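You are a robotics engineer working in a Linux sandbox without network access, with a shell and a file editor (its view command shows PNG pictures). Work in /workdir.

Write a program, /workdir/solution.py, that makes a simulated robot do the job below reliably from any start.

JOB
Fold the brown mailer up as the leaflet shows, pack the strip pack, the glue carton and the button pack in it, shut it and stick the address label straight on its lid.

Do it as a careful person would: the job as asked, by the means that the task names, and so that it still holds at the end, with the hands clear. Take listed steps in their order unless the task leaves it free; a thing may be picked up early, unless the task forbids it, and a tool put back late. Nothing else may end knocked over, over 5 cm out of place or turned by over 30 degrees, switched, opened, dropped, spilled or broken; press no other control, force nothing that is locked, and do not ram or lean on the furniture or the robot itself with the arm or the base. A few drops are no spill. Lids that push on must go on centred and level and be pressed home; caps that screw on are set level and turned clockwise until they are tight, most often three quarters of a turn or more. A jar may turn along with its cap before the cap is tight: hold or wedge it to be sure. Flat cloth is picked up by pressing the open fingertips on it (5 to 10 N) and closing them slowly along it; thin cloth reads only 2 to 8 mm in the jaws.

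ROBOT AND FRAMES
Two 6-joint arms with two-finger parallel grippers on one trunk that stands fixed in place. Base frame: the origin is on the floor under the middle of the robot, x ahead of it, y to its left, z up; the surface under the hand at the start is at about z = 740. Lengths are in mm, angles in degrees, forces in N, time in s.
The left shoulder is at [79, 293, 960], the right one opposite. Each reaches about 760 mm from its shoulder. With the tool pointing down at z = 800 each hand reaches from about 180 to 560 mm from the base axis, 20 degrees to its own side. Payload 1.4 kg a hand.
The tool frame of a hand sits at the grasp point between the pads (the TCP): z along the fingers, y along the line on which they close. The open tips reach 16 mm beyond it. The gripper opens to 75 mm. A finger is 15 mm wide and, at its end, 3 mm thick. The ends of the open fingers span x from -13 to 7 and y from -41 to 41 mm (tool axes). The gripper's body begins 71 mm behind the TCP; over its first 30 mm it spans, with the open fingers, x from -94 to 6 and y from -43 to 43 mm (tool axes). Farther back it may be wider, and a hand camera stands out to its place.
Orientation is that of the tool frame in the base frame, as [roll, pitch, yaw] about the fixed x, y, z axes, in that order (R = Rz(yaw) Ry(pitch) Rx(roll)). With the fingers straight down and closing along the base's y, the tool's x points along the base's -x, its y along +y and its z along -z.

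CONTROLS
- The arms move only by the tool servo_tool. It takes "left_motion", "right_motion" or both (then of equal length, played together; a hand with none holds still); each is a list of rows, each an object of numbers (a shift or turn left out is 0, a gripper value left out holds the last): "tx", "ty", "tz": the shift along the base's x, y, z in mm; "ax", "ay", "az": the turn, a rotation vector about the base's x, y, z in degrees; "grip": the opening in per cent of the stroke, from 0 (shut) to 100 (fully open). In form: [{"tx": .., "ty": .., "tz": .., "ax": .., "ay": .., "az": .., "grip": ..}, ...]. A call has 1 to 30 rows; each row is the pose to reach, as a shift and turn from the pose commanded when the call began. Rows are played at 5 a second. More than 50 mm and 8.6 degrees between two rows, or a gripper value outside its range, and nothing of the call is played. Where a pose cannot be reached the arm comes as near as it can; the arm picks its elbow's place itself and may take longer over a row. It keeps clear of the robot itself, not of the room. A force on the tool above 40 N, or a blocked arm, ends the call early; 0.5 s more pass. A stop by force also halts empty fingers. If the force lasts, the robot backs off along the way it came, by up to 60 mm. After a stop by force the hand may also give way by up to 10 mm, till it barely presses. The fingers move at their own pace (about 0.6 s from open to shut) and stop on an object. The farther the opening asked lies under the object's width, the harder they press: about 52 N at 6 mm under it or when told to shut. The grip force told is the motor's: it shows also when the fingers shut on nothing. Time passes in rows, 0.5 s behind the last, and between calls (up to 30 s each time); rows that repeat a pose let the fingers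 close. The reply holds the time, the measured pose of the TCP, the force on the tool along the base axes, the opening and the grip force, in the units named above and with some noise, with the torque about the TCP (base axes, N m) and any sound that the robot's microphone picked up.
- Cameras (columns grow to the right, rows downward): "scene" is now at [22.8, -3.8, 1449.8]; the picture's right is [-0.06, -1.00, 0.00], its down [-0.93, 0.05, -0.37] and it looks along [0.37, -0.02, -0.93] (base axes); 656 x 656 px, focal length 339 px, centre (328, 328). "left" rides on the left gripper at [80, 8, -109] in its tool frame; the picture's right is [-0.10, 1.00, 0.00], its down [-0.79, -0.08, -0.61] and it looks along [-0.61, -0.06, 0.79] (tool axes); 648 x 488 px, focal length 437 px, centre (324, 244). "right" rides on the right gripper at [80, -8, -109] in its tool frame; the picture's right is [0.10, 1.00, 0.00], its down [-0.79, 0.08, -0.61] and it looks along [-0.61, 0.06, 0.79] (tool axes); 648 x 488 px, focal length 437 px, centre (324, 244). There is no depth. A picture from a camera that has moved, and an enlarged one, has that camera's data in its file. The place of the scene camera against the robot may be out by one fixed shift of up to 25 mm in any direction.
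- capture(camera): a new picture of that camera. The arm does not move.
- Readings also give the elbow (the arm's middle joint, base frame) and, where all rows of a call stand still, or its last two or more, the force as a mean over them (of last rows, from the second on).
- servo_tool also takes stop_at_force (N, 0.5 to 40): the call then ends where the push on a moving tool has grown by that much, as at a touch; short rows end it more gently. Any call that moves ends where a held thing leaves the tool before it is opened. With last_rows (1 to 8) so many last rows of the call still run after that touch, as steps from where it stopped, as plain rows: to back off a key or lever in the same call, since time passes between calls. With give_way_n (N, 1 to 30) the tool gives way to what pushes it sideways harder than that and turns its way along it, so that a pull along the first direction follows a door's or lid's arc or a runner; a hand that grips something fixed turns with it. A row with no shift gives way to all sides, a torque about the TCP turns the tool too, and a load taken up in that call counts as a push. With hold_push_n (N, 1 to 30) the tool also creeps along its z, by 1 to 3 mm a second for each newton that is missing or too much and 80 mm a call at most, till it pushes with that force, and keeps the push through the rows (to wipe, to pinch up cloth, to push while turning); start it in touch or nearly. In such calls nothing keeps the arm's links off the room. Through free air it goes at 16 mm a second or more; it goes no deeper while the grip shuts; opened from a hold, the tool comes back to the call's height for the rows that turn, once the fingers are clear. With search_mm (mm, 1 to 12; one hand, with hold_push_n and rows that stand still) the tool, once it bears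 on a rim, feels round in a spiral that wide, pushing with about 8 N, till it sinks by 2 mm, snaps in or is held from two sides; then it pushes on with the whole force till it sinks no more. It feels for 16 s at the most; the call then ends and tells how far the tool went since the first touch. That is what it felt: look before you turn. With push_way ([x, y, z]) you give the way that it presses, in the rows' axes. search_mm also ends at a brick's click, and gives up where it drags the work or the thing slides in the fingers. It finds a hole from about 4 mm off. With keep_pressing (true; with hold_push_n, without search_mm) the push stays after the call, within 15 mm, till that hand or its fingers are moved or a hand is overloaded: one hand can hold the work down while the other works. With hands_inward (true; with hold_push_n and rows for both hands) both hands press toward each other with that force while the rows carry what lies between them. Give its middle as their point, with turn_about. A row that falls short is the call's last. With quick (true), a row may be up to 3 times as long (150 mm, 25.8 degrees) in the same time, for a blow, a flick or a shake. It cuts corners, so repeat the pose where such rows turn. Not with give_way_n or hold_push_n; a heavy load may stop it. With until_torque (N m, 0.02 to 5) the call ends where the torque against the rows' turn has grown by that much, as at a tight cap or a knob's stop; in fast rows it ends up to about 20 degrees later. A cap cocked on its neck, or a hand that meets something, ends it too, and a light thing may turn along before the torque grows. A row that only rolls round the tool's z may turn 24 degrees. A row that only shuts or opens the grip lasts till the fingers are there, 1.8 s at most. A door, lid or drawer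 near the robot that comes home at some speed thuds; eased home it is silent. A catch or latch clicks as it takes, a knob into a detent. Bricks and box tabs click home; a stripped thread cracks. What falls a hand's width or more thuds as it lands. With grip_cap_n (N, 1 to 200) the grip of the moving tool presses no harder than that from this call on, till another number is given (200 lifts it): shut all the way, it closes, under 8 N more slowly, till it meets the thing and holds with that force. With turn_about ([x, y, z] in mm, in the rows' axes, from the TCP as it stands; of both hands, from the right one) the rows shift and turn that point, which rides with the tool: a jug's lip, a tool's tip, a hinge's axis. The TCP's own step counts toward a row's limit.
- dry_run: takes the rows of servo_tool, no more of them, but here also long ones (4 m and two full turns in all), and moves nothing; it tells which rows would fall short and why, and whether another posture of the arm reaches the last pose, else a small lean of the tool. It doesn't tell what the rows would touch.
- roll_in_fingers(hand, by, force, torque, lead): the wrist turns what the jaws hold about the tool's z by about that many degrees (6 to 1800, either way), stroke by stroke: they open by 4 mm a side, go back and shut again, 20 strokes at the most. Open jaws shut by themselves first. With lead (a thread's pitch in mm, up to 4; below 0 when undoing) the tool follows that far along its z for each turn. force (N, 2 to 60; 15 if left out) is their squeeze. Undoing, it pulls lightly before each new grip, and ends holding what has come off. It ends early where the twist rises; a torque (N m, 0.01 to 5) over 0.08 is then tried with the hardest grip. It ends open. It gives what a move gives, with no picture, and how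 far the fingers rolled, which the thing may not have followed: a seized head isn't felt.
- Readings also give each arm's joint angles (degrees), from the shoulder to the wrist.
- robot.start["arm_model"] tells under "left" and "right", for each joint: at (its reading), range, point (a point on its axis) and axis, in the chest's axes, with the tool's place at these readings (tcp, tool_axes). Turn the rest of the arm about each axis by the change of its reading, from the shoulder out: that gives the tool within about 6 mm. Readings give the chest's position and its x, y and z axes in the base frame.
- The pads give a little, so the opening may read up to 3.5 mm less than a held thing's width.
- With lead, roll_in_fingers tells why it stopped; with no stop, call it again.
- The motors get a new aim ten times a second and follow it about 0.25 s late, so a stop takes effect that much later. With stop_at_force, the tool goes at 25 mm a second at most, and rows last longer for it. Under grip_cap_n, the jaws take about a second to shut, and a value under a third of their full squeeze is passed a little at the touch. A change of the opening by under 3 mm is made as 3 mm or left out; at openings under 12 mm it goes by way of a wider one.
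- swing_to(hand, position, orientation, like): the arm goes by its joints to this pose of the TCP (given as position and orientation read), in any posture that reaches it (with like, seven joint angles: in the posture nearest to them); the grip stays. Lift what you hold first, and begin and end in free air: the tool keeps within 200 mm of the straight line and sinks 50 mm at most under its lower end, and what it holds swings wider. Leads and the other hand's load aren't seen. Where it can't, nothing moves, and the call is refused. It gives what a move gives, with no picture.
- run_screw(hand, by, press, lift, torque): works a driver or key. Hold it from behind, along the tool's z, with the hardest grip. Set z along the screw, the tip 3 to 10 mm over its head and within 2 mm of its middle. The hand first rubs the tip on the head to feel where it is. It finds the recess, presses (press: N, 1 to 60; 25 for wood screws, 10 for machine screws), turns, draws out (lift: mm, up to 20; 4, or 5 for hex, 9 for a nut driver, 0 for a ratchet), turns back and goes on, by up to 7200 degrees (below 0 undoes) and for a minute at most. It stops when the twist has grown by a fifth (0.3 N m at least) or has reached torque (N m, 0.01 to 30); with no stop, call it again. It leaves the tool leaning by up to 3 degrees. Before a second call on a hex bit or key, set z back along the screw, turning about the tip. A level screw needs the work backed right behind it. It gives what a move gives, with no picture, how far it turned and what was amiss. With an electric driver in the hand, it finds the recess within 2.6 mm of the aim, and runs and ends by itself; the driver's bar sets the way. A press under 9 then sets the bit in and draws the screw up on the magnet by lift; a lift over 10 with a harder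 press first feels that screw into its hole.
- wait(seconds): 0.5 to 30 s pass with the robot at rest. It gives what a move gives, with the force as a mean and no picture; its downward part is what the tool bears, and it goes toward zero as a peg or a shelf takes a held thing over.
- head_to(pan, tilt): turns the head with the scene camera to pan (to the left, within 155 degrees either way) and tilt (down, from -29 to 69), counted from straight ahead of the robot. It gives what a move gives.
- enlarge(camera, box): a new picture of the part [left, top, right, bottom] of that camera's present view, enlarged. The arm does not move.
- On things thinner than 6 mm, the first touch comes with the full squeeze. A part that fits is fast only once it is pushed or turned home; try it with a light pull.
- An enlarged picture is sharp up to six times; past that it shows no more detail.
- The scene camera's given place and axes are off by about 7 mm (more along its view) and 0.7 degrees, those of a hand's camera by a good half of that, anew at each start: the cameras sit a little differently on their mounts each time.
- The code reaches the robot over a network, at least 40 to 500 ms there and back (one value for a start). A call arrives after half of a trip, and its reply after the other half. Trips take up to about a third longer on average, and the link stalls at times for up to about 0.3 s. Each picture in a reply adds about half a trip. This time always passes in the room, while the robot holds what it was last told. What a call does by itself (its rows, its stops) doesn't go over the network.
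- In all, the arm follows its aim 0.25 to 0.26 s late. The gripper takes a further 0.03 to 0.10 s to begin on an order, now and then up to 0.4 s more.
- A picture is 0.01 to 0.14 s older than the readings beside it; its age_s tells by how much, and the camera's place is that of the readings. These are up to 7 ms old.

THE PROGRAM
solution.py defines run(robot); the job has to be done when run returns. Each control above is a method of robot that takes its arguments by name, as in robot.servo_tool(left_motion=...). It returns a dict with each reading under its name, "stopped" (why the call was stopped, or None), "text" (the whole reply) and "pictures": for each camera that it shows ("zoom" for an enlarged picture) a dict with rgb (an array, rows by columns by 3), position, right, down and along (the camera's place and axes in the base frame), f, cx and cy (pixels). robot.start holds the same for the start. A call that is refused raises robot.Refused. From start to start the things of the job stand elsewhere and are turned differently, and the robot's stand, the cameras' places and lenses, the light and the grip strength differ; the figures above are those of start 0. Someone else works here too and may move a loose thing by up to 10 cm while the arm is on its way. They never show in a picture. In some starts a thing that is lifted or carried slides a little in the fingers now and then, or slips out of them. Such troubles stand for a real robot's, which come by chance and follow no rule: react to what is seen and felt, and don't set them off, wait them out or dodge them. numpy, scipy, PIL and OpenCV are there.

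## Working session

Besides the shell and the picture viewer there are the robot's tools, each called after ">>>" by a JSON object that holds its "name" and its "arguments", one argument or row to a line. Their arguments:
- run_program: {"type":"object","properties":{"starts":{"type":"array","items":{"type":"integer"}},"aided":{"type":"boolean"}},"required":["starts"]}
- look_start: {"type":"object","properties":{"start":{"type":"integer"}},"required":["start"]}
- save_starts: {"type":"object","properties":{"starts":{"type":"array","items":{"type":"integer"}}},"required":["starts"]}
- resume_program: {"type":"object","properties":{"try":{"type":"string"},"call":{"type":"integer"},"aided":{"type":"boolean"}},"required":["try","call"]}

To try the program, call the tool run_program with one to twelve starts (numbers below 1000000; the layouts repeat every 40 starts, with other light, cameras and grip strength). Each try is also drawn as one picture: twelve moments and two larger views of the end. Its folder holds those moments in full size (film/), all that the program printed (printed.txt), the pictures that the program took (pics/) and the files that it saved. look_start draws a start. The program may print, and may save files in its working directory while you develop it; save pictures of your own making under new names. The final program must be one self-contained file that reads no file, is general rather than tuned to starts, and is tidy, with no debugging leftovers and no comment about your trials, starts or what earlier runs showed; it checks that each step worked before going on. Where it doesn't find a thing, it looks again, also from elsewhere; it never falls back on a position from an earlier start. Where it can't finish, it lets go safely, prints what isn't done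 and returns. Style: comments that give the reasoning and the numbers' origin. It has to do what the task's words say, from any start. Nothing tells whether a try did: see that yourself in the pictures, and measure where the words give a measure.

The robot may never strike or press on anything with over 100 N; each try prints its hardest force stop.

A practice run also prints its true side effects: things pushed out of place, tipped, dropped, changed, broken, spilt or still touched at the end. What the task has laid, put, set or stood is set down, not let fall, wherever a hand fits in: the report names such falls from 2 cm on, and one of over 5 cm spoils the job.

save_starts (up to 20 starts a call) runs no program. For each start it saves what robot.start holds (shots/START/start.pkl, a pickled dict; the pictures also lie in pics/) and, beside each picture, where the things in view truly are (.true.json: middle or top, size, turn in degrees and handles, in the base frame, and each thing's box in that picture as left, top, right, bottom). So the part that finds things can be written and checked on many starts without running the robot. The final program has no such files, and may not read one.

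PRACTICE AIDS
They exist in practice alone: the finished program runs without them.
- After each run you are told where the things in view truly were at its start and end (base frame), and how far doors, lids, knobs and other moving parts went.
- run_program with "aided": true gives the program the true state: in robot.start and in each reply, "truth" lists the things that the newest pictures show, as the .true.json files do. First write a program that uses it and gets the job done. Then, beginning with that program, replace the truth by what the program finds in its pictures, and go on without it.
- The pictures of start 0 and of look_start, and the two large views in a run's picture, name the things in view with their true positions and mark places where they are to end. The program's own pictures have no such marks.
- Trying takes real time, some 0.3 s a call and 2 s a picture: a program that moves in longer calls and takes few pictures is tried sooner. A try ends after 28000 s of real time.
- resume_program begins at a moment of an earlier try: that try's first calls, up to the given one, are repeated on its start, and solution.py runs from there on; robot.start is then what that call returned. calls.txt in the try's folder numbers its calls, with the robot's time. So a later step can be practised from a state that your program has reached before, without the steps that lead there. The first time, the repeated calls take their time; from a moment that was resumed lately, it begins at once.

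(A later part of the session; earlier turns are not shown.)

>>> {"name": "run_program", "arguments": {
  "starts": [40,41,43,47,52,60,64,66],
  "aided": true
}}

```text
start 40: the program ran to its end; ended at 399 s after 141 calls; force stops 1, the hardest at 40 N; side effects: none; picture: runs/102_start40/film.png
truly, at the start (base frame, mm): brown mailer middle [429.0, -120.0, 741.0], turned -103.0 degrees; strip pack middle [549.0, 396.0, 757.0], turned -36.0 degrees; brown mailer inside top [433.0, -121.0, 743.0], turned -103.0 degrees; glue carton middle [505.0, 335.0, 757.0], turned -36.0 degrees; button pack middle [461.0, 275.0, 757.0], turned -36.0 degrees; address label middle [430.0, -448.0, 815.0], turned -96.0 degrees; brown mailer front wall middle [329.0, -98.0, 741.0], turned to 0.0 degrees (shut 90.0, open 0.0); brown mailer right front ear middle [300.0, -230.0, 741.0], turned to -0.0 degrees (shut 90.0, open 0.0); brown mailer left front ear middle [359.0, 34.0, 741.0], turned to -0.0 degrees (shut 90.0, open 0.0); brown mailer right outer wall middle [397.0, -262.0, 741.0], turned to 0.0 degrees (shut 90.0, open 0.0); brown mailer right wall top middle [389.0, -301.0, 741.0], turned to 0.0 degrees (shut 90.0, open 0.0); brown mailer left outer wall middle [461.0, 21.0, 741.0], turned to 0.0 degrees (shut 90.0, open 0.0); brown mailer back wall middle [530.0, -143.0, 741.0], turned to -0.0 degrees (shut 90.0, open 0.0); brown mailer right inner wall middle [380.0, -339.0, 741.0], turned to 0.0 degrees (shut 90.0, open 0.0); brown mailer left wall top middle [470.0, 60.0, 741.0], turned to 0.0 degrees (shut 90.0, open 0.0); brown mailer right back ear middle [499.0, -274.0, 741.0], turned to 0.0 degrees (shut 90.0, open 0.0)
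truly, at the end (base frame, mm): brown mailer middle [389.0, -49.0, 742.0], turned -85.0 degrees; strip pack middle [549.0, 396.0, 757.0], turned -36.0 degrees; brown mailer inside top [393.0, -48.0, 743.0], turned -85.0 degrees; glue carton middle [505.0, 335.0, 757.0], turned -36.0 degrees; button pack middle [461.0, 275.0, 757.0], turned -36.0 degrees; address label middle [430.0, -448.0, 815.0], turned -96.0 degrees; label feeder middle [463.0, -451.0, 777.0], turned -96.0 degrees; brown mailer right inner wall middle [408.0, -272.0, 742.0], turned to 0.1 degrees (shut 90.0, open 0.0); brown mailer right wall top middle [405.0, -233.0, 742.0], turned to 0.0 degrees (shut 90.0, open 0.0); order picking board middle [505.0, 335.0, 744.0], turned -36.0 degrees; brown mailer right front ear middle [300.0, -192.0, 742.0], turned to 0.0 degrees (shut 90.0, open 0.0); brown mailer right outer wall middle [402.0, -193.0, 742.0], turned to 0.1 degrees (shut 90.0, open 0.0); brown mailer left inner wall middle [370.0, 175.0, 742.0], turned to -0.1 degrees (shut 90.0, open 0.0); brown mailer left wall top middle [374.0, 136.0, 742.0], turned to 0.4 degrees (shut 90.0, open 0.0); brown mailer right back ear middle [502.0, -174.0, 742.0], turned to 0.2 degrees (shut 90.0, open 0.0); brown mailer left outer wall middle [377.0, 96.0, 742.0], turned to 0.1 degrees (shut 90.0, open 0.0)
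truly, parts that move: brown mailer front wall turns from 90 (shut) to 0 (open) degrees: 0 at the start, -0.5 to 0 on the way, -0.2 at the end; brown mailer right front ear turns from 90 (shut) to 0 (open) degrees: -0 at the start, -0.1 to -0 on the way, 0 at the end; brown mailer left front ear turns from 90 (shut) to 0 (open) degrees: -0 at the start, -0.1 to 0.1 on the way, 0 at the end; brown mailer right outer wall turns from 90 (shut) to 0 (open) degrees: 0 at the start, 0 to 0.1 on the way, 0.1 at the end; brown mailer right wall top turns from 90 (shut) to 0 (open) degrees: 0 at the start, 0 to 0.1 on the way, 0 at the end; brown mailer left outer wall turns from 90 (shut) to 0 (open) degrees: 0 at the start, -0.1 to 0.1 on the way, 0.1 at the end; brown mailer back wall turns from 90 (shut) to 0 (open) degrees: -0 at the start, -0 to 0.2 on the way, 0.1 at the end; brown mailer right inner wall turns from 90 (shut) to 0 (open) degrees: 0 at the start, 0 to 0.1 on the way, 0.1 at the end
Folding back: an arm was stopped on its way
FAILED Failed('Folding back did not work') [2279, 2130, 2108, 2105, 429]
cpu 118 mem 209

start 41: the program ran to its end; ended at 481 s after 184 calls; force stops 0; side effects: none; picture: runs/102_start41/film.png
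truly, at the start (base frame, mm): brown mailer middle [455.0, -73.0, 741.0], turned -171.0 degrees; strip pack middle [546.0, 253.0, 757.0], turned 127.0 degrees; brown mailer inside top [456.0, -77.0, 743.0], turned -171.0 degrees; glue carton middle [606.0, 298.0, 757.0], turned 127.0 degrees; button pack middle [666.0, 342.0, 757.0], turned 127.0 degrees; address label middle [410.0, -497.0, 815.0], turned -107.0 degrees; brown mailer right outer wall middle [312.0, -96.0, 741.0], turned to 0.0 degrees (shut 90.0, open 0.0); brown mailer right wall top middle [272.0, -102.0, 741.0], turned to 0.0 degrees (shut 90.0, open 0.0); brown mailer right back ear middle [338.0, -195.0, 741.0], turned to 0.0 degrees (shut 90.0, open 0.0); brown mailer right inner wall middle [234.0, -108.0, 741.0], turned to 0.0 degrees (shut 90.0, open 0.0); brown mailer right front ear middle [305.0, 6.0, 741.0], turned to -0.0 degrees (shut 90.0, open 0.0); brown mailer back wall middle [471.0, -175.0, 741.0], turned to -0.0 degrees (shut 90.0, open 0.0); brown mailer right lid wing middle [364.0, -295.0, 741.0], turned to 0.0 degrees (shut 90.0, open 0.0); brown mailer front wall middle [439.0, 28.0, 741.0], turned to 0.0 degrees (shut 90.0, open 0.0); brown mailer lid middle [487.0, -275.0, 741.0], turned to 0.0 degrees (shut 90.0, open 0.0); brown mailer left back ear middle [604.0, -152.0, 741.0], turned to 0.0 degrees (shut 90.0, open 0.0)
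truly, at the end (base frame, mm): brown mailer middle [371.0, -114.0, 742.0], turned -92.0 degrees; strip pack middle [546.0, 253.0, 757.0], turned 127.0 degrees; brown mailer inside top [375.0, -114.0, 743.0], turned -92.0 degrees; glue carton middle [606.0, 298.0, 757.0], turned 127.0 degrees; button pack middle [666.0, 342.0, 757.0], turned 127.0 degrees; address label middle [410.0, -497.0, 815.0], turned -107.0 degrees; brown mailer right inner wall middle [364.0, -338.0, 742.0], turned to 0.0 degrees (shut 90.0, open 0.0); brown mailer right wall top middle [365.0, -299.0, 742.0], turned to 0.4 degrees (shut 90.0, open 0.0); label feeder middle [442.0, -507.0, 777.0], turned -107.0 degrees; brown mailer right outer wall middle [366.0, -259.0, 742.0], turned to 0.1 degrees (shut 90.0, open 0.0); brown mailer right front ear middle [265.0, -246.0, 742.0], turned to 0.2 degrees (shut 90.0, open 0.0); brown mailer right back ear middle [468.0, -253.0, 742.0], turned to 0.3 degrees (shut 90.0, open 0.0); brown mailer right lid wing middle [572.0, -246.0, 742.0], turned to 0.3 degrees (shut 90.0, open 0.0); brown mailer left inner wall middle [379.0, 110.0, 742.0], turned to -0.1 degrees (shut 90.0, open 0.0); brown mailer front wall middle [268.0, -111.0, 742.0], turned to -0.0 degrees (shut 90.0, open 0.0); order picking board middle [606.0, 298.0, 744.0], turned 127.0 degrees
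truly, parts that move: brown mailer right outer wall turns from 90 (shut) to 0 (open) degrees: 0 at the start, -0.1 to 0.1 on the way, 0.1 at the end; brown mailer right wall top turns from 90 (shut) to 0 (open) degrees: 0 at the start, 0 to 0.6 on the way, 0.4 at the end; brown mailer right back ear turns from 90 (shut) to 0 (open) degrees: 0 at the start, -0.1 to 0.3 on the way, 0.3 at the end; brown mailer right inner wall turns from 90 (shut) to 0 (open) degrees: 0 at the start, 0 to 0 on the way, 0 at the end; brown mailer right front ear turns from 90 (shut) to 0 (open) degrees: -0 at the start, -0 to 0.2 on the way, 0.2 at the end; brown mailer back wall turns from 90 (shut) to 0 (open) degrees: -0 at the start, -0.1 to 0.1 on the way, 0 at the end; brown mailer right lid wing turns from 90 (shut) to 0 (open) degrees: 0 at the start, -0.3 to 0.3 on the way, 0.3 at the end; brown mailer front wall turns from 90 (shut) to 0 (open) degrees: 0 at the start, 0 to 0.2 on the way, -0 at the end
FAILED Failed('Folding back did not work') [2279, 2130, 2108, 2105, 429]
cpu 147 mem 208

start 43: the program ran to its end; ended at 666 s after 252 calls; force stops 2, the hardest at 40 N; side effects: none; picture: runs/102_start43/film.png
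truly, at the start (base frame, mm): brown mailer middle [364.0, 138.0, 741.0], turned -113.0 degrees; strip pack middle [411.0, 485.0, 757.0], turned 79.0 degrees; brown mailer inside top [367.0, 136.0, 743.0], turned -113.0 degrees; glue carton middle [485.0, 472.0, 757.0], turned 79.0 degrees; button pack middle [558.0, 458.0, 757.0], turned 79.0 degrees; brown mailer right outer wall middle [306.0, 5.0, 741.0], turned to 0.0 degrees (shut 90.0, open 0.0); brown mailer right front ear middle [217.0, 54.0, 741.0], turned to -0.0 degrees (shut 90.0, open 0.0); brown mailer right wall top middle [290.0, -32.0, 741.0], turned to 0.0 degrees (shut 90.0, open 0.0); brown mailer right inner wall middle [274.0, -68.0, 741.0], turned to 0.0 degrees (shut 90.0, open 0.0); brown mailer right back ear middle [403.0, -27.0, 741.0], turned to 0.0 degrees (shut 90.0, open 0.0); brown mailer front wall middle [270.0, 179.0, 741.0], turned to 0.0 degrees (shut 90.0, open 0.0); brown mailer back wall middle [458.0, 97.0, 741.0], turned to -0.0 degrees (shut 90.0, open 0.0); brown mailer right lid wing middle [502.0, -58.0, 741.0], turned to 0.0 degrees (shut 90.0, open 0.0); brown mailer left front ear middle [324.0, 302.0, 741.0], turned to -0.0 degrees (shut 90.0, open 0.0); brown mailer lid middle [551.0, 56.0, 741.0], turned to 0.0 degrees (shut 90.0, open 0.0); brown mailer left outer wall middle [422.0, 271.0, 741.0], turned to 0.0 degrees (shut 90.0, open 0.0)
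truly, at the end (base frame, mm): brown mailer middle [391.0, 71.0, 741.0], turned -82.0 degrees; strip pack middle [411.0, 485.0, 757.0], turned 79.0 degrees; brown mailer inside top [395.0, 71.0, 743.0], turned -82.0 degrees; glue carton middle [485.0, 472.0, 757.0], turned 79.0 degrees; button pack middle [558.0, 458.0, 757.0], turned 79.0 degrees; address label middle [429.0, -308.0, 815.0], turned -79.0 degrees; brown mailer left inner wall middle [359.0, 292.0, 742.0], turned to 0.2 degrees (shut 90.0, open 0.0); label feeder middle [462.0, -301.0, 777.0], turned -79.0 degrees; brown mailer left wall top middle [365.0, 254.0, 742.0], turned to 0.1 degrees (shut 90.0, open 0.0); brown mailer left lid wing middle [486.0, 210.0, 872.0], turned to 1.0 degrees (shut 90.0, open 0.0); brown mailer left front ear middle [301.0, 193.0, 778.0], turned to 18.9 degrees (shut 90.0, open 0.0); order picking board middle [485.0, 472.0, 744.0], turned 79.0 degrees; brown mailer left outer wall middle [371.0, 214.0, 742.0], turned to 0.0 degrees (shut 90.0, open 0.0); brown mailer left back ear middle [426.0, 186.0, 785.0], turned to 82.5 degrees (shut 90.0, open 0.0); brown mailer right inner wall middle [423.0, -151.0, 742.0], turned to -0.0 degrees (shut 90.0, open 0.0); brown mailer right wall top middle [418.0, -112.0, 742.0], turned to 0.7 degrees (shut 90.0, open 0.0)
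truly, parts that move: brown mailer right outer wall turns from 90 (shut) to 0 (open) degrees: 0 at the start, 0 to 1.8 on the way, 0 at the end; brown mailer right front ear turns from 90 (shut) to 0 (open) degrees: -0 at the start, -0 to 0.1 on the way, 0 at the end; brown mailer right wall top turns from 90 (shut) to 0 (open) degrees: 0 at the start, 0 to 0.8 on the way, 0.7 at the end; brown mailer right inner wall turns from 90 (shut) to 0 (open) degrees: 0 at the start, -0.1 to 0 on the way, -0 at the end; brown mailer right back ear turns from 90 (shut) to 0 (open) degrees: 0 at the start, -11.7 to 0.1 on the way, -11.5 at the end; brown mailer front wall turns from 90 (shut) to 0 (open) degrees: 0 at the start, 0 to 117.2 on the way, 66.3 at the end; brown mailer back wall turns from 90 (shut) to 0 (open) degrees: -0 at the start, -0 to 149.1 on the way, 69.8 at the end; brown mailer right lid wing turns from 90 (shut) to 0 (open) degrees: 0 at the start, -17.2 to 5.1 on the way, -4.4 at the end
Folding ('front ear', 1): the front wall is not between the fingers
Folding ('front ear', 1): an arm was stopped on its way
FAILED Failed("Folding ('front ear', 1) did not work") [2279, 2135, 2108, 2105, 429]
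cpu 207 mem 227

start 47: the program ran to its end; ended at 756 s after 262 calls; force stops 2, the hardest at 40 N; side effects: none; picture: runs/102_start47/film.png
truly, at the start (base frame, mm): brown mailer middle [317.0, 0.0, 741.0], turned -106.0 degrees; strip pack middle [677.0, 385.0, 757.0], turned -53.0 degrees; brown mailer inside top [321.0, -1.0, 743.0], turned -106.0 degrees; glue carton middle [617.0, 340.0, 757.0], turned -53.0 degrees; button pack middle [557.0, 295.0, 757.0], turned -53.0 degrees; address label middle [388.0, -397.0, 815.0], turned -97.0 degrees; brown mailer right outer wall middle [278.0, -139.0, 741.0], turned to 0.0 degrees (shut 90.0, open 0.0); brown mailer front wall middle [218.0, 28.0, 741.0], turned to 0.0 degrees (shut 90.0, open 0.0); brown mailer right front ear middle [183.0, -102.0, 741.0], turned to -0.0 degrees (shut 90.0, open 0.0); brown mailer right wall top middle [267.0, -178.0, 741.0], turned to 0.0 degrees (shut 90.0, open 0.0); brown mailer back wall middle [416.0, -27.0, 741.0], turned to -0.0 degrees (shut 90.0, open 0.0); brown mailer right back ear middle [378.0, -157.0, 741.0], turned to 0.0 degrees (shut 90.0, open 0.0); brown mailer right inner wall middle [257.0, -215.0, 741.0], turned to 0.0 degrees (shut 90.0, open 0.0); brown mailer left outer wall middle [356.0, 140.0, 741.0], turned to 0.0 degrees (shut 90.0, open 0.0); brown mailer left front ear middle [255.0, 158.0, 741.0], turned to -0.0 degrees (shut 90.0, open 0.0); brown mailer left back ear middle [451.0, 103.0, 741.0], turned to 0.0 degrees (shut 90.0, open 0.0)
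truly, at the end (base frame, mm): brown mailer middle [400.0, 7.0, 741.0], turned -79.0 degrees; strip pack middle [677.0, 385.0, 757.0], turned -53.0 degrees; brown mailer inside top [404.0, 8.0, 743.0], turned -79.0 degrees; glue carton middle [617.0, 340.0, 757.0], turned -53.0 degrees; button pack middle [557.0, 295.0, 757.0], turned -53.0 degrees; address label middle [388.0, -397.0, 815.0], turned -97.0 degrees; label feeder middle [421.0, -401.0, 777.0], turned -97.0 degrees; brown mailer left inner wall middle [357.0, 227.0, 742.0], turned to 0.0 degrees (shut 90.0, open 0.0); brown mailer left wall top middle [364.0, 189.0, 742.0], turned to 0.8 degrees (shut 90.0, open 0.0); brown mailer left lid wing middle [471.0, 148.0, 877.0], turned to 0.2 degrees (shut 90.0, open 0.0); brown mailer right inner wall middle [443.0, -213.0, 742.0], turned to -0.2 degrees (shut 90.0, open 0.0); brown mailer right front ear middle [342.0, -142.0, 771.0], turned to 0.6 degrees (shut 90.0, open 0.0); brown mailer right wall top middle [435.0, -174.0, 742.0], turned to 0.4 degrees (shut 90.0, open 0.0); brown mailer left back ear middle [452.0, 155.0, 775.0], turned to -10.8 degrees (shut 90.0, open 0.0); brown mailer left outer wall middle [372.0, 149.0, 742.0], turned to 0.0 degrees (shut 90.0, open 0.0); brown mailer left front ear middle [289.0, 123.0, 771.0], turned to -1.2 degrees (shut 90.0, open 0.0)
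truly, parts that move: brown mailer right outer wall turns from 90 (shut) to 0 (open) degrees: 0 at the start, 0 to 1.5 on the way, 0.1 at the end; brown mailer front wall turns from 90 (shut) to 0 (open) degrees: 0 at the start, -0.6 to 108.2 on the way, 57.4 at the end; brown mailer right front ear turns from 90 (shut) to 0 (open) degrees: -0 at the start, -0.2 to 0.6 on the way, 0.6 at the end; brown mailer right wall top turns from 90 (shut) to 0 (open) degrees: 0 at the start, 0 to 0.9 on the way, 0.4 at the end; brown mailer back wall turns from 90 (shut) to 0 (open) degrees: -0 at the start, -0 to 148.3 on the way, 77 at the end; brown mailer right back ear turns from 90 (shut) to 0 (open) degrees: 0 at the start, -10.9 to 0.3 on the way, -10.8 at the end; brown mailer right inner wall turns from 90 (shut) to 0 (open) degrees: 0 at the start, -0.2 to 0.1 on the way, -0.2 at the end; brown mailer left outer wall turns from 90 (shut) to 0 (open) degrees: 0 at the start, -0.1 to 1.5 on the way, 0 at the end
Folding back: an arm was stopped on its way
Folding front: an arm was stopped on its way
FAILED Failed('Folding front did not work') [2279, 2133, 2108, 2105, 429]
cpu 220 mem 211

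start 52: the program ran to its end; ended at 1290 s after 501 calls; force stops 4, the hardest at 48 N; side effects: none; picture: runs/102_start52/film.png
truly, at the start (base frame, mm): brown mailer middle [317.0, 111.0, 741.0], turned -77.0 degrees; strip pack middle [493.0, 482.0, 757.0], turned 109.0 degrees; brown mailer inside top [321.0, 112.0, 743.0], turned -77.0 degrees; glue carton middle [564.0, 506.0, 757.0], turned 109.0 degrees; button pack middle [635.0, 530.0, 757.0], turned 109.0 degrees; address label middle [418.0, -248.0, 815.0], turned -72.0 degrees; brown mailer right front ear middle [249.0, -44.0, 741.0], turned to -0.0 degrees (shut 90.0, open 0.0); brown mailer front wall middle [217.0, 88.0, 741.0], turned to 0.0 degrees (shut 90.0, open 0.0); brown mailer right outer wall middle [350.0, -30.0, 741.0], turned to 0.0 degrees (shut 90.0, open 0.0); brown mailer right wall top middle [359.0, -69.0, 741.0], turned to 0.0 degrees (shut 90.0, open 0.0); brown mailer left inner wall middle [266.0, 329.0, 741.0], turned to 0.0 degrees (shut 90.0, open 0.0); brown mailer right inner wall middle [368.0, -107.0, 741.0], turned to 0.0 degrees (shut 90.0, open 0.0); brown mailer right back ear middle [447.0, 2.0, 741.0], turned to 0.0 degrees (shut 90.0, open 0.0); brown mailer left wall top middle [275.0, 291.0, 741.0], turned to 0.0 degrees (shut 90.0, open 0.0); brown mailer back wall middle [418.0, 134.0, 741.0], turned to -0.0 degrees (shut 90.0, open 0.0); brown mailer left front ear middle [188.0, 219.0, 741.0], turned to -0.0 degrees (shut 90.0, open 0.0)
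truly, at the end (base frame, mm): brown mailer middle [401.0, 162.0, 741.0], turned -93.0 degrees; strip pack middle [493.0, 482.0, 757.0], turned 109.0 degrees; brown mailer inside top [405.0, 162.0, 743.0], turned -93.0 degrees; glue carton middle [564.0, 506.0, 757.0], turned 109.0 degrees; button pack middle [635.0, 530.0, 757.0], turned 109.0 degrees; address label middle [418.0, -248.0, 815.0], turned -72.0 degrees; brown mailer left inner wall middle [411.0, 328.0, 797.0], turned to 60.4 degrees (shut 90.0, open 0.0); brown mailer left front ear middle [357.0, 274.0, 785.0], turned to 81.6 degrees (shut 90.0, open 0.0); brown mailer left wall top middle [412.0, 343.0, 762.0], turned to 43.1 degrees (shut 90.0, open 0.0); brown mailer left outer wall middle [410.0, 306.0, 750.0], turned to 13.7 degrees (shut 90.0, open 0.0); brown mailer left lid wing middle [524.0, 279.0, 871.0], turned to 1.4 degrees (shut 90.0, open 0.0); brown mailer left back ear middle [459.0, 267.0, 785.0], turned to 82.7 degrees (shut 90.0, open 0.0); label feeder middle [449.0, -238.0, 777.0], turned -72.0 degrees; brown mailer front wall middle [322.0, 167.0, 775.0], turned to 69.0 degrees (shut 90.0, open 0.0); brown mailer lid middle [517.0, 155.0, 870.0], turned to 0.2 degrees (shut 90.0, open 0.0); brown mailer back wall middle [481.0, 157.0, 776.0], turned to 69.0 degrees (shut 90.0, open 0.0)
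truly, parts that move: brown mailer right front ear turns from 90 (shut) to 0 (open) degrees: -0 at the start, -0 to 153.3 on the way, 82.3 at the end; brown mailer front wall turns from 90 (shut) to 0 (open) degrees: 0 at the start, 0 to 120.4 on the way, 69 at the end; brown mailer right outer wall turns from 90 (shut) to 0 (open) degrees: 0 at the start, -0.5 to 1.9 on the way, -0 at the end; brown mailer right wall top turns from 90 (shut) to 0 (open) degrees: 0 at the start, -0.2 to 0.5 on the way, 0.2 at the end; brown mailer left inner wall turns from 90 (shut) to 0 (open) degrees: 0 at the start, -0.7 to 104.2 on the way, 60.4 at the end; brown mailer right inner wall turns from 90 (shut) to 0 (open) degrees: 0 at the start, -0.1 to 0.3 on the way, 0.3 at the end; brown mailer right back ear turns from 90 (shut) to 0 (open) degrees: 0 at the start, -2.1 to 151 on the way, 81.1 at the end; brown mailer left wall top turns from 90 (shut) to 0 (open) degrees: 0 at the start, -0.9 to 84.7 on the way, 43.1 at the end
Folding back: an arm was stopped on its way
Folding front: an arm was stopped on its way
Folding ('back ear', -1): the right arm cannot reach its work
Rolling a side wall: an arm was stopped on its way
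Rolling a side wall: an arm was stopped on its way
FAILED Failed('Rolling a side wall did not work') [2279, 2137, 2105, 429]
cpu 323 mem 210

start 60: the program ran to its end; ended at 491 s after 183 calls; force stops 0; side effects: none; picture: runs/102_start60/film.png
truly, at the start (base frame, mm): brown mailer middle [341.0, 56.0, 741.0], turned -59.0 degrees; strip pack middle [666.0, 414.0, 757.0], turned -104.0 degrees; brown mailer inside top [344.0, 58.0, 743.0], turned -59.0 degrees; glue carton middle [593.0, 433.0, 757.0], turned -104.0 degrees; button pack middle [521.0, 451.0, 757.0], turned -104.0 degrees; address label middle [405.0, -285.0, 815.0], turned -85.0 degrees; brown mailer front wall middle [253.0, 3.0, 741.0], turned to 0.0 degrees (shut 90.0, open 0.0); brown mailer left inner wall middle [224.0, 248.0, 741.0], turned to 0.0 degrees (shut 90.0, open 0.0); brown mailer left wall top middle [245.0, 214.0, 741.0], turned to 0.0 degrees (shut 90.0, open 0.0); brown mailer left back ear middle [357.0, 225.0, 741.0], turned to 0.0 degrees (shut 90.0, open 0.0); brown mailer left outer wall middle [265.0, 180.0, 741.0], turned to 0.0 degrees (shut 90.0, open 0.0); brown mailer left front ear middle [184.0, 119.0, 741.0], turned to -0.0 degrees (shut 90.0, open 0.0); brown mailer right front ear middle [324.0, -112.0, 741.0], turned to -0.0 degrees (shut 90.0, open 0.0); brown mailer right outer wall middle [416.0, -68.0, 741.0], turned to 0.0 degrees (shut 90.0, open 0.0); brown mailer left lid wing middle [451.0, 269.0, 741.0], turned to 0.0 degrees (shut 90.0, open 0.0); brown mailer back wall middle [429.0, 110.0, 741.0], turned to -0.0 degrees (shut 90.0, open 0.0)
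truly, at the end (base frame, mm): brown mailer middle [371.0, 102.0, 742.0], turned -120.0 degrees; strip pack middle [666.0, 414.0, 757.0], turned -104.0 degrees; brown mailer inside top [375.0, 100.0, 743.0], turned -120.0 degrees; glue carton middle [593.0, 433.0, 757.0], turned -104.0 degrees; button pack middle [521.0, 451.0, 757.0], turned -104.0 degrees; address label middle [405.0, -285.0, 815.0], turned -85.0 degrees; label feeder middle [438.0, -282.0, 777.0], turned -85.0 degrees; brown mailer left front ear middle [352.0, 270.0, 742.0], turned to -0.0 degrees (shut 90.0, open 0.0); brown mailer left inner wall middle [484.0, 296.0, 742.0], turned to -0.1 degrees (shut 90.0, open 0.0); brown mailer left wall top middle [465.0, 262.0, 742.0], turned to 0.3 degrees (shut 90.0, open 0.0); brown mailer left outer wall middle [444.0, 227.0, 742.0], turned to 0.0 degrees (shut 90.0, open 0.0); brown mailer front wall middle [283.0, 154.0, 742.0], turned to 0.1 degrees (shut 90.0, open 0.0); order picking board middle [593.0, 433.0, 744.0], turned -104.0 degrees; brown mailer left back ear middle [527.0, 168.0, 742.0], turned to 0.3 degrees (shut 90.0, open 0.0); brown mailer right inner wall middle [258.0, -91.0, 742.0], turned to -0.2 degrees (shut 90.0, open 0.0); brown mailer right lid wing middle [486.0, -109.0, 742.0], turned to 0.2 degrees (shut 90.0, open 0.0)
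truly, parts that move: brown mailer front wall turns from 90 (shut) to 0 (open) degrees: 0 at the start, -0.5 to 0.2 on the way, 0.1 at the end; brown mailer left inner wall turns from 90 (shut) to 0 (open) degrees: 0 at the start, -0.1 to 0 on the way, -0.1 at the end; brown mailer left wall top turns from 90 (shut) to 0 (open) degrees: 0 at the start, 0 to 0.9 on the way, 0.3 at the end; brown mailer left back ear turns from 90 (shut) to 0 (open) degrees: 0 at the start, -0.2 to 0.3 on the way, 0.3 at the end; brown mailer left outer wall turns from 90 (shut) to 0 (open) degrees: 0 at the start, -0.1 to 0.1 on the way, 0 at the end; brown mailer left front ear turns from 90 (shut) to 0 (open) degrees: -0 at the start, -0.1 to 0.1 on the way, -0 at the end; brown mailer right front ear turns from 90 (shut) to 0 (open) degrees: -0 at the start, -0 to 0.1 on the way, -0 at the end; brown mailer right outer wall turns from 90 (shut) to 0 (open) degrees: 0 at the start, -0.1 to 0.1 on the way, 0 at the end
FAILED Failed('Folding back did not work') [2279, 2130, 2108, 2105, 429]
cpu 147 mem 208

start 64: the program ran to its end; ended at 542 s after 189 calls; force stops 0; side effects: none; picture: runs/102_start64/film.png
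truly, at the start (base frame, mm): brown mailer middle [413.0, 212.0, 741.0], turned -92.0 degrees; strip pack middle [630.0, 622.0, 757.0], turned 14.0 degrees; brown mailer inside top [417.0, 212.0, 743.0], turned -92.0 degrees; glue carton middle [649.0, 549.0, 757.0], turned 14.0 degrees; button pack middle [667.0, 476.0, 757.0], turned 14.0 degrees; address label middle [516.0, -252.0, 815.0], turned -82.0 degrees; brown mailer left front ear middle [316.0, 351.0, 741.0], turned to -0.0 degrees (shut 90.0, open 0.0); brown mailer right front ear middle [307.0, 81.0, 741.0], turned to -0.0 degrees (shut 90.0, open 0.0); brown mailer right wall top middle [407.0, 27.0, 741.0], turned to 0.0 degrees (shut 90.0, open 0.0); brown mailer right inner wall middle [406.0, -12.0, 741.0], turned to 0.0 degrees (shut 90.0, open 0.0); brown mailer right outer wall middle [408.0, 67.0, 741.0], turned to 0.0 degrees (shut 90.0, open 0.0); brown mailer front wall middle [310.0, 216.0, 741.0], turned to 0.0 degrees (shut 90.0, open 0.0); brown mailer left outer wall middle [418.0, 357.0, 741.0], turned to 0.0 degrees (shut 90.0, open 0.0); brown mailer left wall top middle [419.0, 397.0, 741.0], turned to 0.0 degrees (shut 90.0, open 0.0); brown mailer left inner wall middle [420.0, 436.0, 741.0], turned to 0.0 degrees (shut 90.0, open 0.0); brown mailer right back ear middle [510.0, 74.0, 741.0], turned to 0.0 degrees (shut 90.0, open 0.0)
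truly, at the end (base frame, mm): brown mailer middle [361.0, 27.0, 742.0], turned -95.0 degrees; strip pack middle [630.0, 622.0, 757.0], turned 14.0 degrees; brown mailer inside top [365.0, 26.0, 743.0], turned -95.0 degrees; glue carton middle [649.0, 549.0, 757.0], turned 14.0 degrees; button pack middle [667.0, 476.0, 757.0], turned 14.0 degrees; address label middle [516.0, -252.0, 815.0], turned -82.0 degrees; brown mailer left inner wall middle [380.0, 250.0, 742.0], turned to -0.1 degrees (shut 90.0, open 0.0); brown mailer left wall top middle [376.0, 211.0, 742.0], turned to 0.3 degrees (shut 90.0, open 0.0); brown mailer right inner wall middle [342.0, -197.0, 742.0], turned to 0.1 degrees (shut 90.0, open 0.0); brown mailer left outer wall middle [373.0, 171.0, 742.0], turned to 0.0 degrees (shut 90.0, open 0.0); brown mailer left front ear middle [271.0, 170.0, 742.0], turned to 0.4 degrees (shut 90.0, open 0.0); brown mailer right wall top middle [345.0, -157.0, 742.0], turned to 0.9 degrees (shut 90.0, open 0.0); label feeder middle [549.0, -248.0, 777.0], turned -82.0 degrees; brown mailer right outer wall middle [348.0, -118.0, 742.0], turned to 0.0 degrees (shut 90.0, open 0.0); brown mailer left back ear middle [474.0, 153.0, 742.0], turned to 0.1 degrees (shut 90.0, open 0.0); brown mailer right back ear middle [450.0, -117.0, 742.0], turned to 0.5 degrees (shut 90.0, open 0.0)
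truly, parts that move: brown mailer left front ear turns from 90 (shut) to 0 (open) degrees: -0 at the start, -0 to 0.4 on the way, 0.4 at the end; brown mailer right front ear turns from 90 (shut) to 0 (open) degrees: -0 at the start, -0 to 1 on the way, 0.8 at the end; brown mailer right wall top turns from 90 (shut) to 0 (open) degrees: 0 at the start, 0 to 1 on the way, 0.9 at the end; brown mailer right inner wall turns from 90 (shut) to 0 (open) degrees: 0 at the start, 0 to 0.1 on the way, 0.1 at the end; brown mailer right outer wall turns from 90 (shut) to 0 (open) degrees: 0 at the start, -0.6 to 0.7 on the way, 0 at the end; brown mailer front wall turns from 90 (shut) to 0 (open) degrees: 0 at the start, -12.4 to 0.2 on the way, -0 at the end; brown mailer left outer wall turns from 90 (shut) to 0 (open) degrees: 0 at the start, -0.1 to 0.7 on the way, 0 at the end; brown mailer left wall top turns from 90 (shut) to 0 (open) degrees: 0 at the start, 0 to 0.6 on the way, 0.3 at the end
FAILED Failed('Folding front did not work') [2279, 2131, 2108, 2105, 429]
cpu 183 mem 228

start 66: the program ran to its end; ended at 1263 s after 517 calls; force stops 2, the hardest at 40 N; side effects: none; picture: runs/102_start66/film.png
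truly, at the start (base frame, mm): brown mailer middle [402.0, -27.0, 741.0], turned -82.0 degrees; strip pack middle [499.0, 483.0, 757.0], turned -48.0 degrees; brown mailer inside top [406.0, -26.0, 743.0], turned -82.0 degrees; glue carton middle [443.0, 433.0, 757.0], turned -48.0 degrees; button pack middle [387.0, 383.0, 757.0], turned -48.0 degrees; address label middle [453.0, -378.0, 815.0], turned -56.0 degrees; label feeder middle [480.0, -359.0, 777.0], turned -56.0 degrees; brown mailer right inner wall middle [434.0, -249.0, 741.0], turned to 0.0 degrees (shut 90.0, open 0.0); brown mailer right front ear middle [321.0, -175.0, 741.0], turned to -0.0 degrees (shut 90.0, open 0.0); brown mailer right wall top middle [429.0, -210.0, 741.0], turned to 0.0 degrees (shut 90.0, open 0.0); brown mailer right outer wall middle [423.0, -170.0, 741.0], turned to 0.0 degrees (shut 90.0, open 0.0); order picking board middle [443.0, 433.0, 744.0], turned -48.0 degrees; brown mailer right back ear middle [522.0, -146.0, 741.0], turned to 0.0 degrees (shut 90.0, open 0.0); brown mailer front wall middle [301.0, -41.0, 741.0], turned to 0.0 degrees (shut 90.0, open 0.0); brown mailer left inner wall middle [371.0, 195.0, 741.0], turned to 0.0 degrees (shut 90.0, open 0.0)
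truly, at the end (base frame, mm): brown mailer middle [370.0, -54.0, 742.0], turned -103.0 degrees; strip pack middle [499.0, 483.0, 757.0], turned -48.0 degrees; brown mailer inside top [374.0, -55.0, 743.0], turned -103.0 degrees; glue carton middle [443.0, 433.0, 757.0], turned -48.0 degrees; button pack middle [387.0, 383.0, 757.0], turned -48.0 degrees; address label middle [453.0, -378.0, 815.0], turned -56.0 degrees; order picking board middle [443.0, 433.0, 744.0], turned -48.0 degrees; label feeder middle [480.0, -359.0, 777.0], turned -56.0 degrees; brown mailer right inner wall middle [319.0, -273.0, 742.0], turned to -0.0 degrees (shut 90.0, open 0.0); brown mailer right lid wing middle [463.0, -204.0, 867.0], turned to 0.2 degrees (shut 90.0, open 0.0); brown mailer right wall top middle [328.0, -234.0, 742.0], turned to 0.1 degrees (shut 90.0, open 0.0); brown mailer right back ear middle [398.0, -174.0, 786.0], turned to 79.6 degrees (shut 90.0, open 0.0); brown mailer right outer wall middle [337.0, -196.0, 741.0], turned to -0.0 degrees (shut 90.0, open 0.0); brown mailer right front ear middle [291.0, -157.0, 784.0], turned to 65.0 degrees (shut 90.0, open 0.0); brown mailer left inner wall middle [411.0, 122.0, 791.0], turned to 58.9 degrees (shut 90.0, open 0.0); brown mailer left wall top middle [411.0, 124.0, 754.0], turned to 30.9 degrees (shut 90.0, open 0.0)
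truly, parts that move: brown mailer right inner wall turns from 90 (shut) to 0 (open) degrees: 0 at the start, -0.1 to 0.1 on the way, -0 at the end; brown mailer right front ear turns from 90 (shut) to 0 (open) degrees: -0 at the start, -0 to 155 on the way, 65 at the end; brown mailer right wall top turns from 90 (shut) to 0 (open) degrees: 0 at the start, 0 to 1.3 on the way, 0.1 at the end; brown mailer right outer wall turns from 90 (shut) to 0 (open) degrees: 0 at the start, -0.9 to 1.4 on the way, -0 at the end; brown mailer right back ear turns from 90 (shut) to 0 (open) degrees: 0 at the start, -3.1 to 149.6 on the way, 79.6 at the end; brown mailer front wall turns from 90 (shut) to 0 (open) degrees: 0 at the start, -0.1 to 121.7 on the way, 75.7 at the end; brown mailer left inner wall turns from 90 (shut) to 0 (open) degrees: 0 at the start, -0.7 to 126.9 on the way, 58.9 at the end; brown mailer left back ear turns from 90 (shut) to 0 (open) degrees: 0 at the start, -3.1 to 155.2 on the way, 83.4 at the end
Folding back: the left arm cannot reach its work
Rolling a side wall: the side wall has not risen
While backing away: an arm was stopped on its way
FAILED Failed('Rolling a side wall did not work') [2279, 2137, 2105, 429]
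cpu 310 mem 221
```

```bash
cd /workdir; for s in 40 41 60; do echo "--- $s"; grep -v "spots\|calibrated\|^[0-9]* off" runs/102_start$s/tell.txt | cut -c1-125 | sed 's/stopped in row//'; done
```

```text
--- 40
   172 [ 434. -123.  -13.]   
   269 [395. -52.   4.]   
   leg [383.6 -47.6   6.6] [394.5 -52.3   3.7]
== 269.2 Folding back (1, 19, 10) (-89, 22)
278 hold [-2.4  3.7 -2.6] F19 box[389.4 -50.    4.5   0. ]
286 down [-4.1  7.3 -1.4] F16
287 push [ 3.3  5.9 -0.7] F17
294 up [13.   2.8 -5.7] F18
   309 [394. -52.   3.] back=1  
== 308.6 Folding back (-1, 19, -5) (14,)
326 hold [-6.5  2.5 -5.1] F17
  !! 334.5  4 (right hand): the force on the tool passed its limit at 40 N (the readings are from after the
Folding back: an arm was stopped on its way
    334.5  4 (right hand): the force on the tool passed its limit at 40 [[0, 7, 3, 2, 10, -1], [0, 3, 1, -3, -1
   352 [392. -50.   4.] back=2  
== 351.9 Folding back (-1, 19, -5) (13,)
368 hold [-6.2  1.1 -4.4] F20 box[387.4 -48.    4.5   0. ]
376 down [-4.8 -2.3  1.5] F19
378 push [-9.5 -4.3  0.4] F21
385 up [16.8  3.8  0.4] F16 box[389.4 -48.2   4.9   0. ]
   399 [394. -50.   4.] back=3  
FAILED Failed('Folding back did not work') [2279, 2130, 2108, 2105, 429]
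--- 41
  !! 116.4 right hand out of reach, approached as far as the arm can: row 16 (row 16: the arm would meet the robot's body; sh
   151 [449. -70. -81.]   
   236 [426. -65. -61.]   
   leg [419.3 -69.8 -52.9] [425.7 -65.2 -61.3]
   267 [378. -61. -39.]   
   leg [369.3 -69.8 -32.9] [378.4 -60.5 -39.4]
   298 [359. -62. -18.]   
   leg [349.3 -69.8 -12.9] [359.  -62.  -18.1]
   328 [ 362. -103.   -3.]   
   leg [ 359.3 -114.8   -0.9] [ 362.  -102.6   -3.3]
   357 [ 360. -113.   -1.]   
   leg [ 359.3 -114.8   -0.9] [ 359.6 -112.8   -0.8]
== 356.8 Folding back (-1, 12, -5) (-121, 2)
366 hold [-5.9 -3.  -6.9] F20 box[ 365.4 -116.8   -0.8    0. ]
374 down [-7.2 -5.5  0.3] F18
375 push [-11.7  -7.6   0.1] F20
381 up [10.8 -0.2  0. ] F17 box[ 367.8 -115.4   -1.5    0. ]
   395 [ 361. -111.   -1.] back=3  
== 394.7 Folding back (-1, 12, -5) (4,)
411 hold [-9.6 -2.4 -6.2] F16
418 down [-7.5 -8.7  0.1] F18
420 push [-11.7  -9.8  -0.1] F17
426 up [11.6  0.9  0.3] F18 box[ 370. -114.   -2.    0.]
   439 [ 363. -110.   -2.] back=4  
== 439.3 Folding back (-1, 12, 10) (6,)
453 hold [-5.  -0.8 -6.3] F17
460 down [-6.3 -8.   0.7] F17
462 push [-11.6  -9.6  -0. ] F17
468 up [12.8  1.8 -0.3] F16 box[ 371.6 -114.4   -1.9    0. ]
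   481 [ 365. -110.   -2.] back=3  
FAILED Failed('Folding back did not work') [2279, 2130, 2108, 2105, 429]
--- 60
  !! 47.4 left hand out of reach, approached as far as the arm can: row 20 (row 20: the arm would meet the robot's body; shor
   150 [343.  60.  31.]   
   242 [334.  70.  13.]   
   leg [342.5  74.6   3.2] [333.9  70.1  12.9]
   270 [339.  61.  -4.]   
   leg [342.5  59.6 -16.8] [338.6  60.8  -3.8]
   300 [357.  97. -23.]   
   leg [362.5 104.6 -32.8] [357.4  97.4 -22.9]
   330 [361. 103. -28.]   
   leg [362.5 104.6 -32.8] [361.2 102.9 -28.1]
   359 [363. 105. -30.]   
   leg [362.5 104.6 -32.8] [362.7 104.6 -30.3]
== 359.4 Folding back (1, 19, -5) (-46, 8)
368 hold [-4.9 -3.4 -3.4] F20 box[362.4 102.6 -30.2   0. ]
376 down [-8.5 -1.5 -0.4] F20
377 push [-15.1   0.6  -0.9] F19
384 up [16.5 -0.9  0.4] F20 box[365.2 101.6 -30.4   0. ]
   398 [365. 105. -30.] back=1  
== 397.6 Folding back (1, 19, -5) (8,)
416 hold [-6.6 -3.4 -2.9] F23 box[365.9 102.7 -30.5   0. ]
424 down [-10.5  -1.6  -0.3] F23
425 push [-16.3  -0.2  -0.7] F20
432 up [15.1  1.1 -0.7] F19 box[368.4 102.4 -30.2   0. ]
   446 [368. 105. -30.] back=2  
== 446.0 Folding back (1, 19, -5) (9,)
462 hold [-5.5 -1.5 -2.8] F19
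469 down [-8.3  0.1 -0.4] F19
471 push [-14.6   0.4  -0.7] F18
477 up [15.   0.5 -0.8] F19 box[371.  101.8 -30.6   0. ]
   491 [371. 105. -30.] back=1  
FAILED Failed('Folding back did not work') [2279, 2130, 2108, 2105, 429]
```

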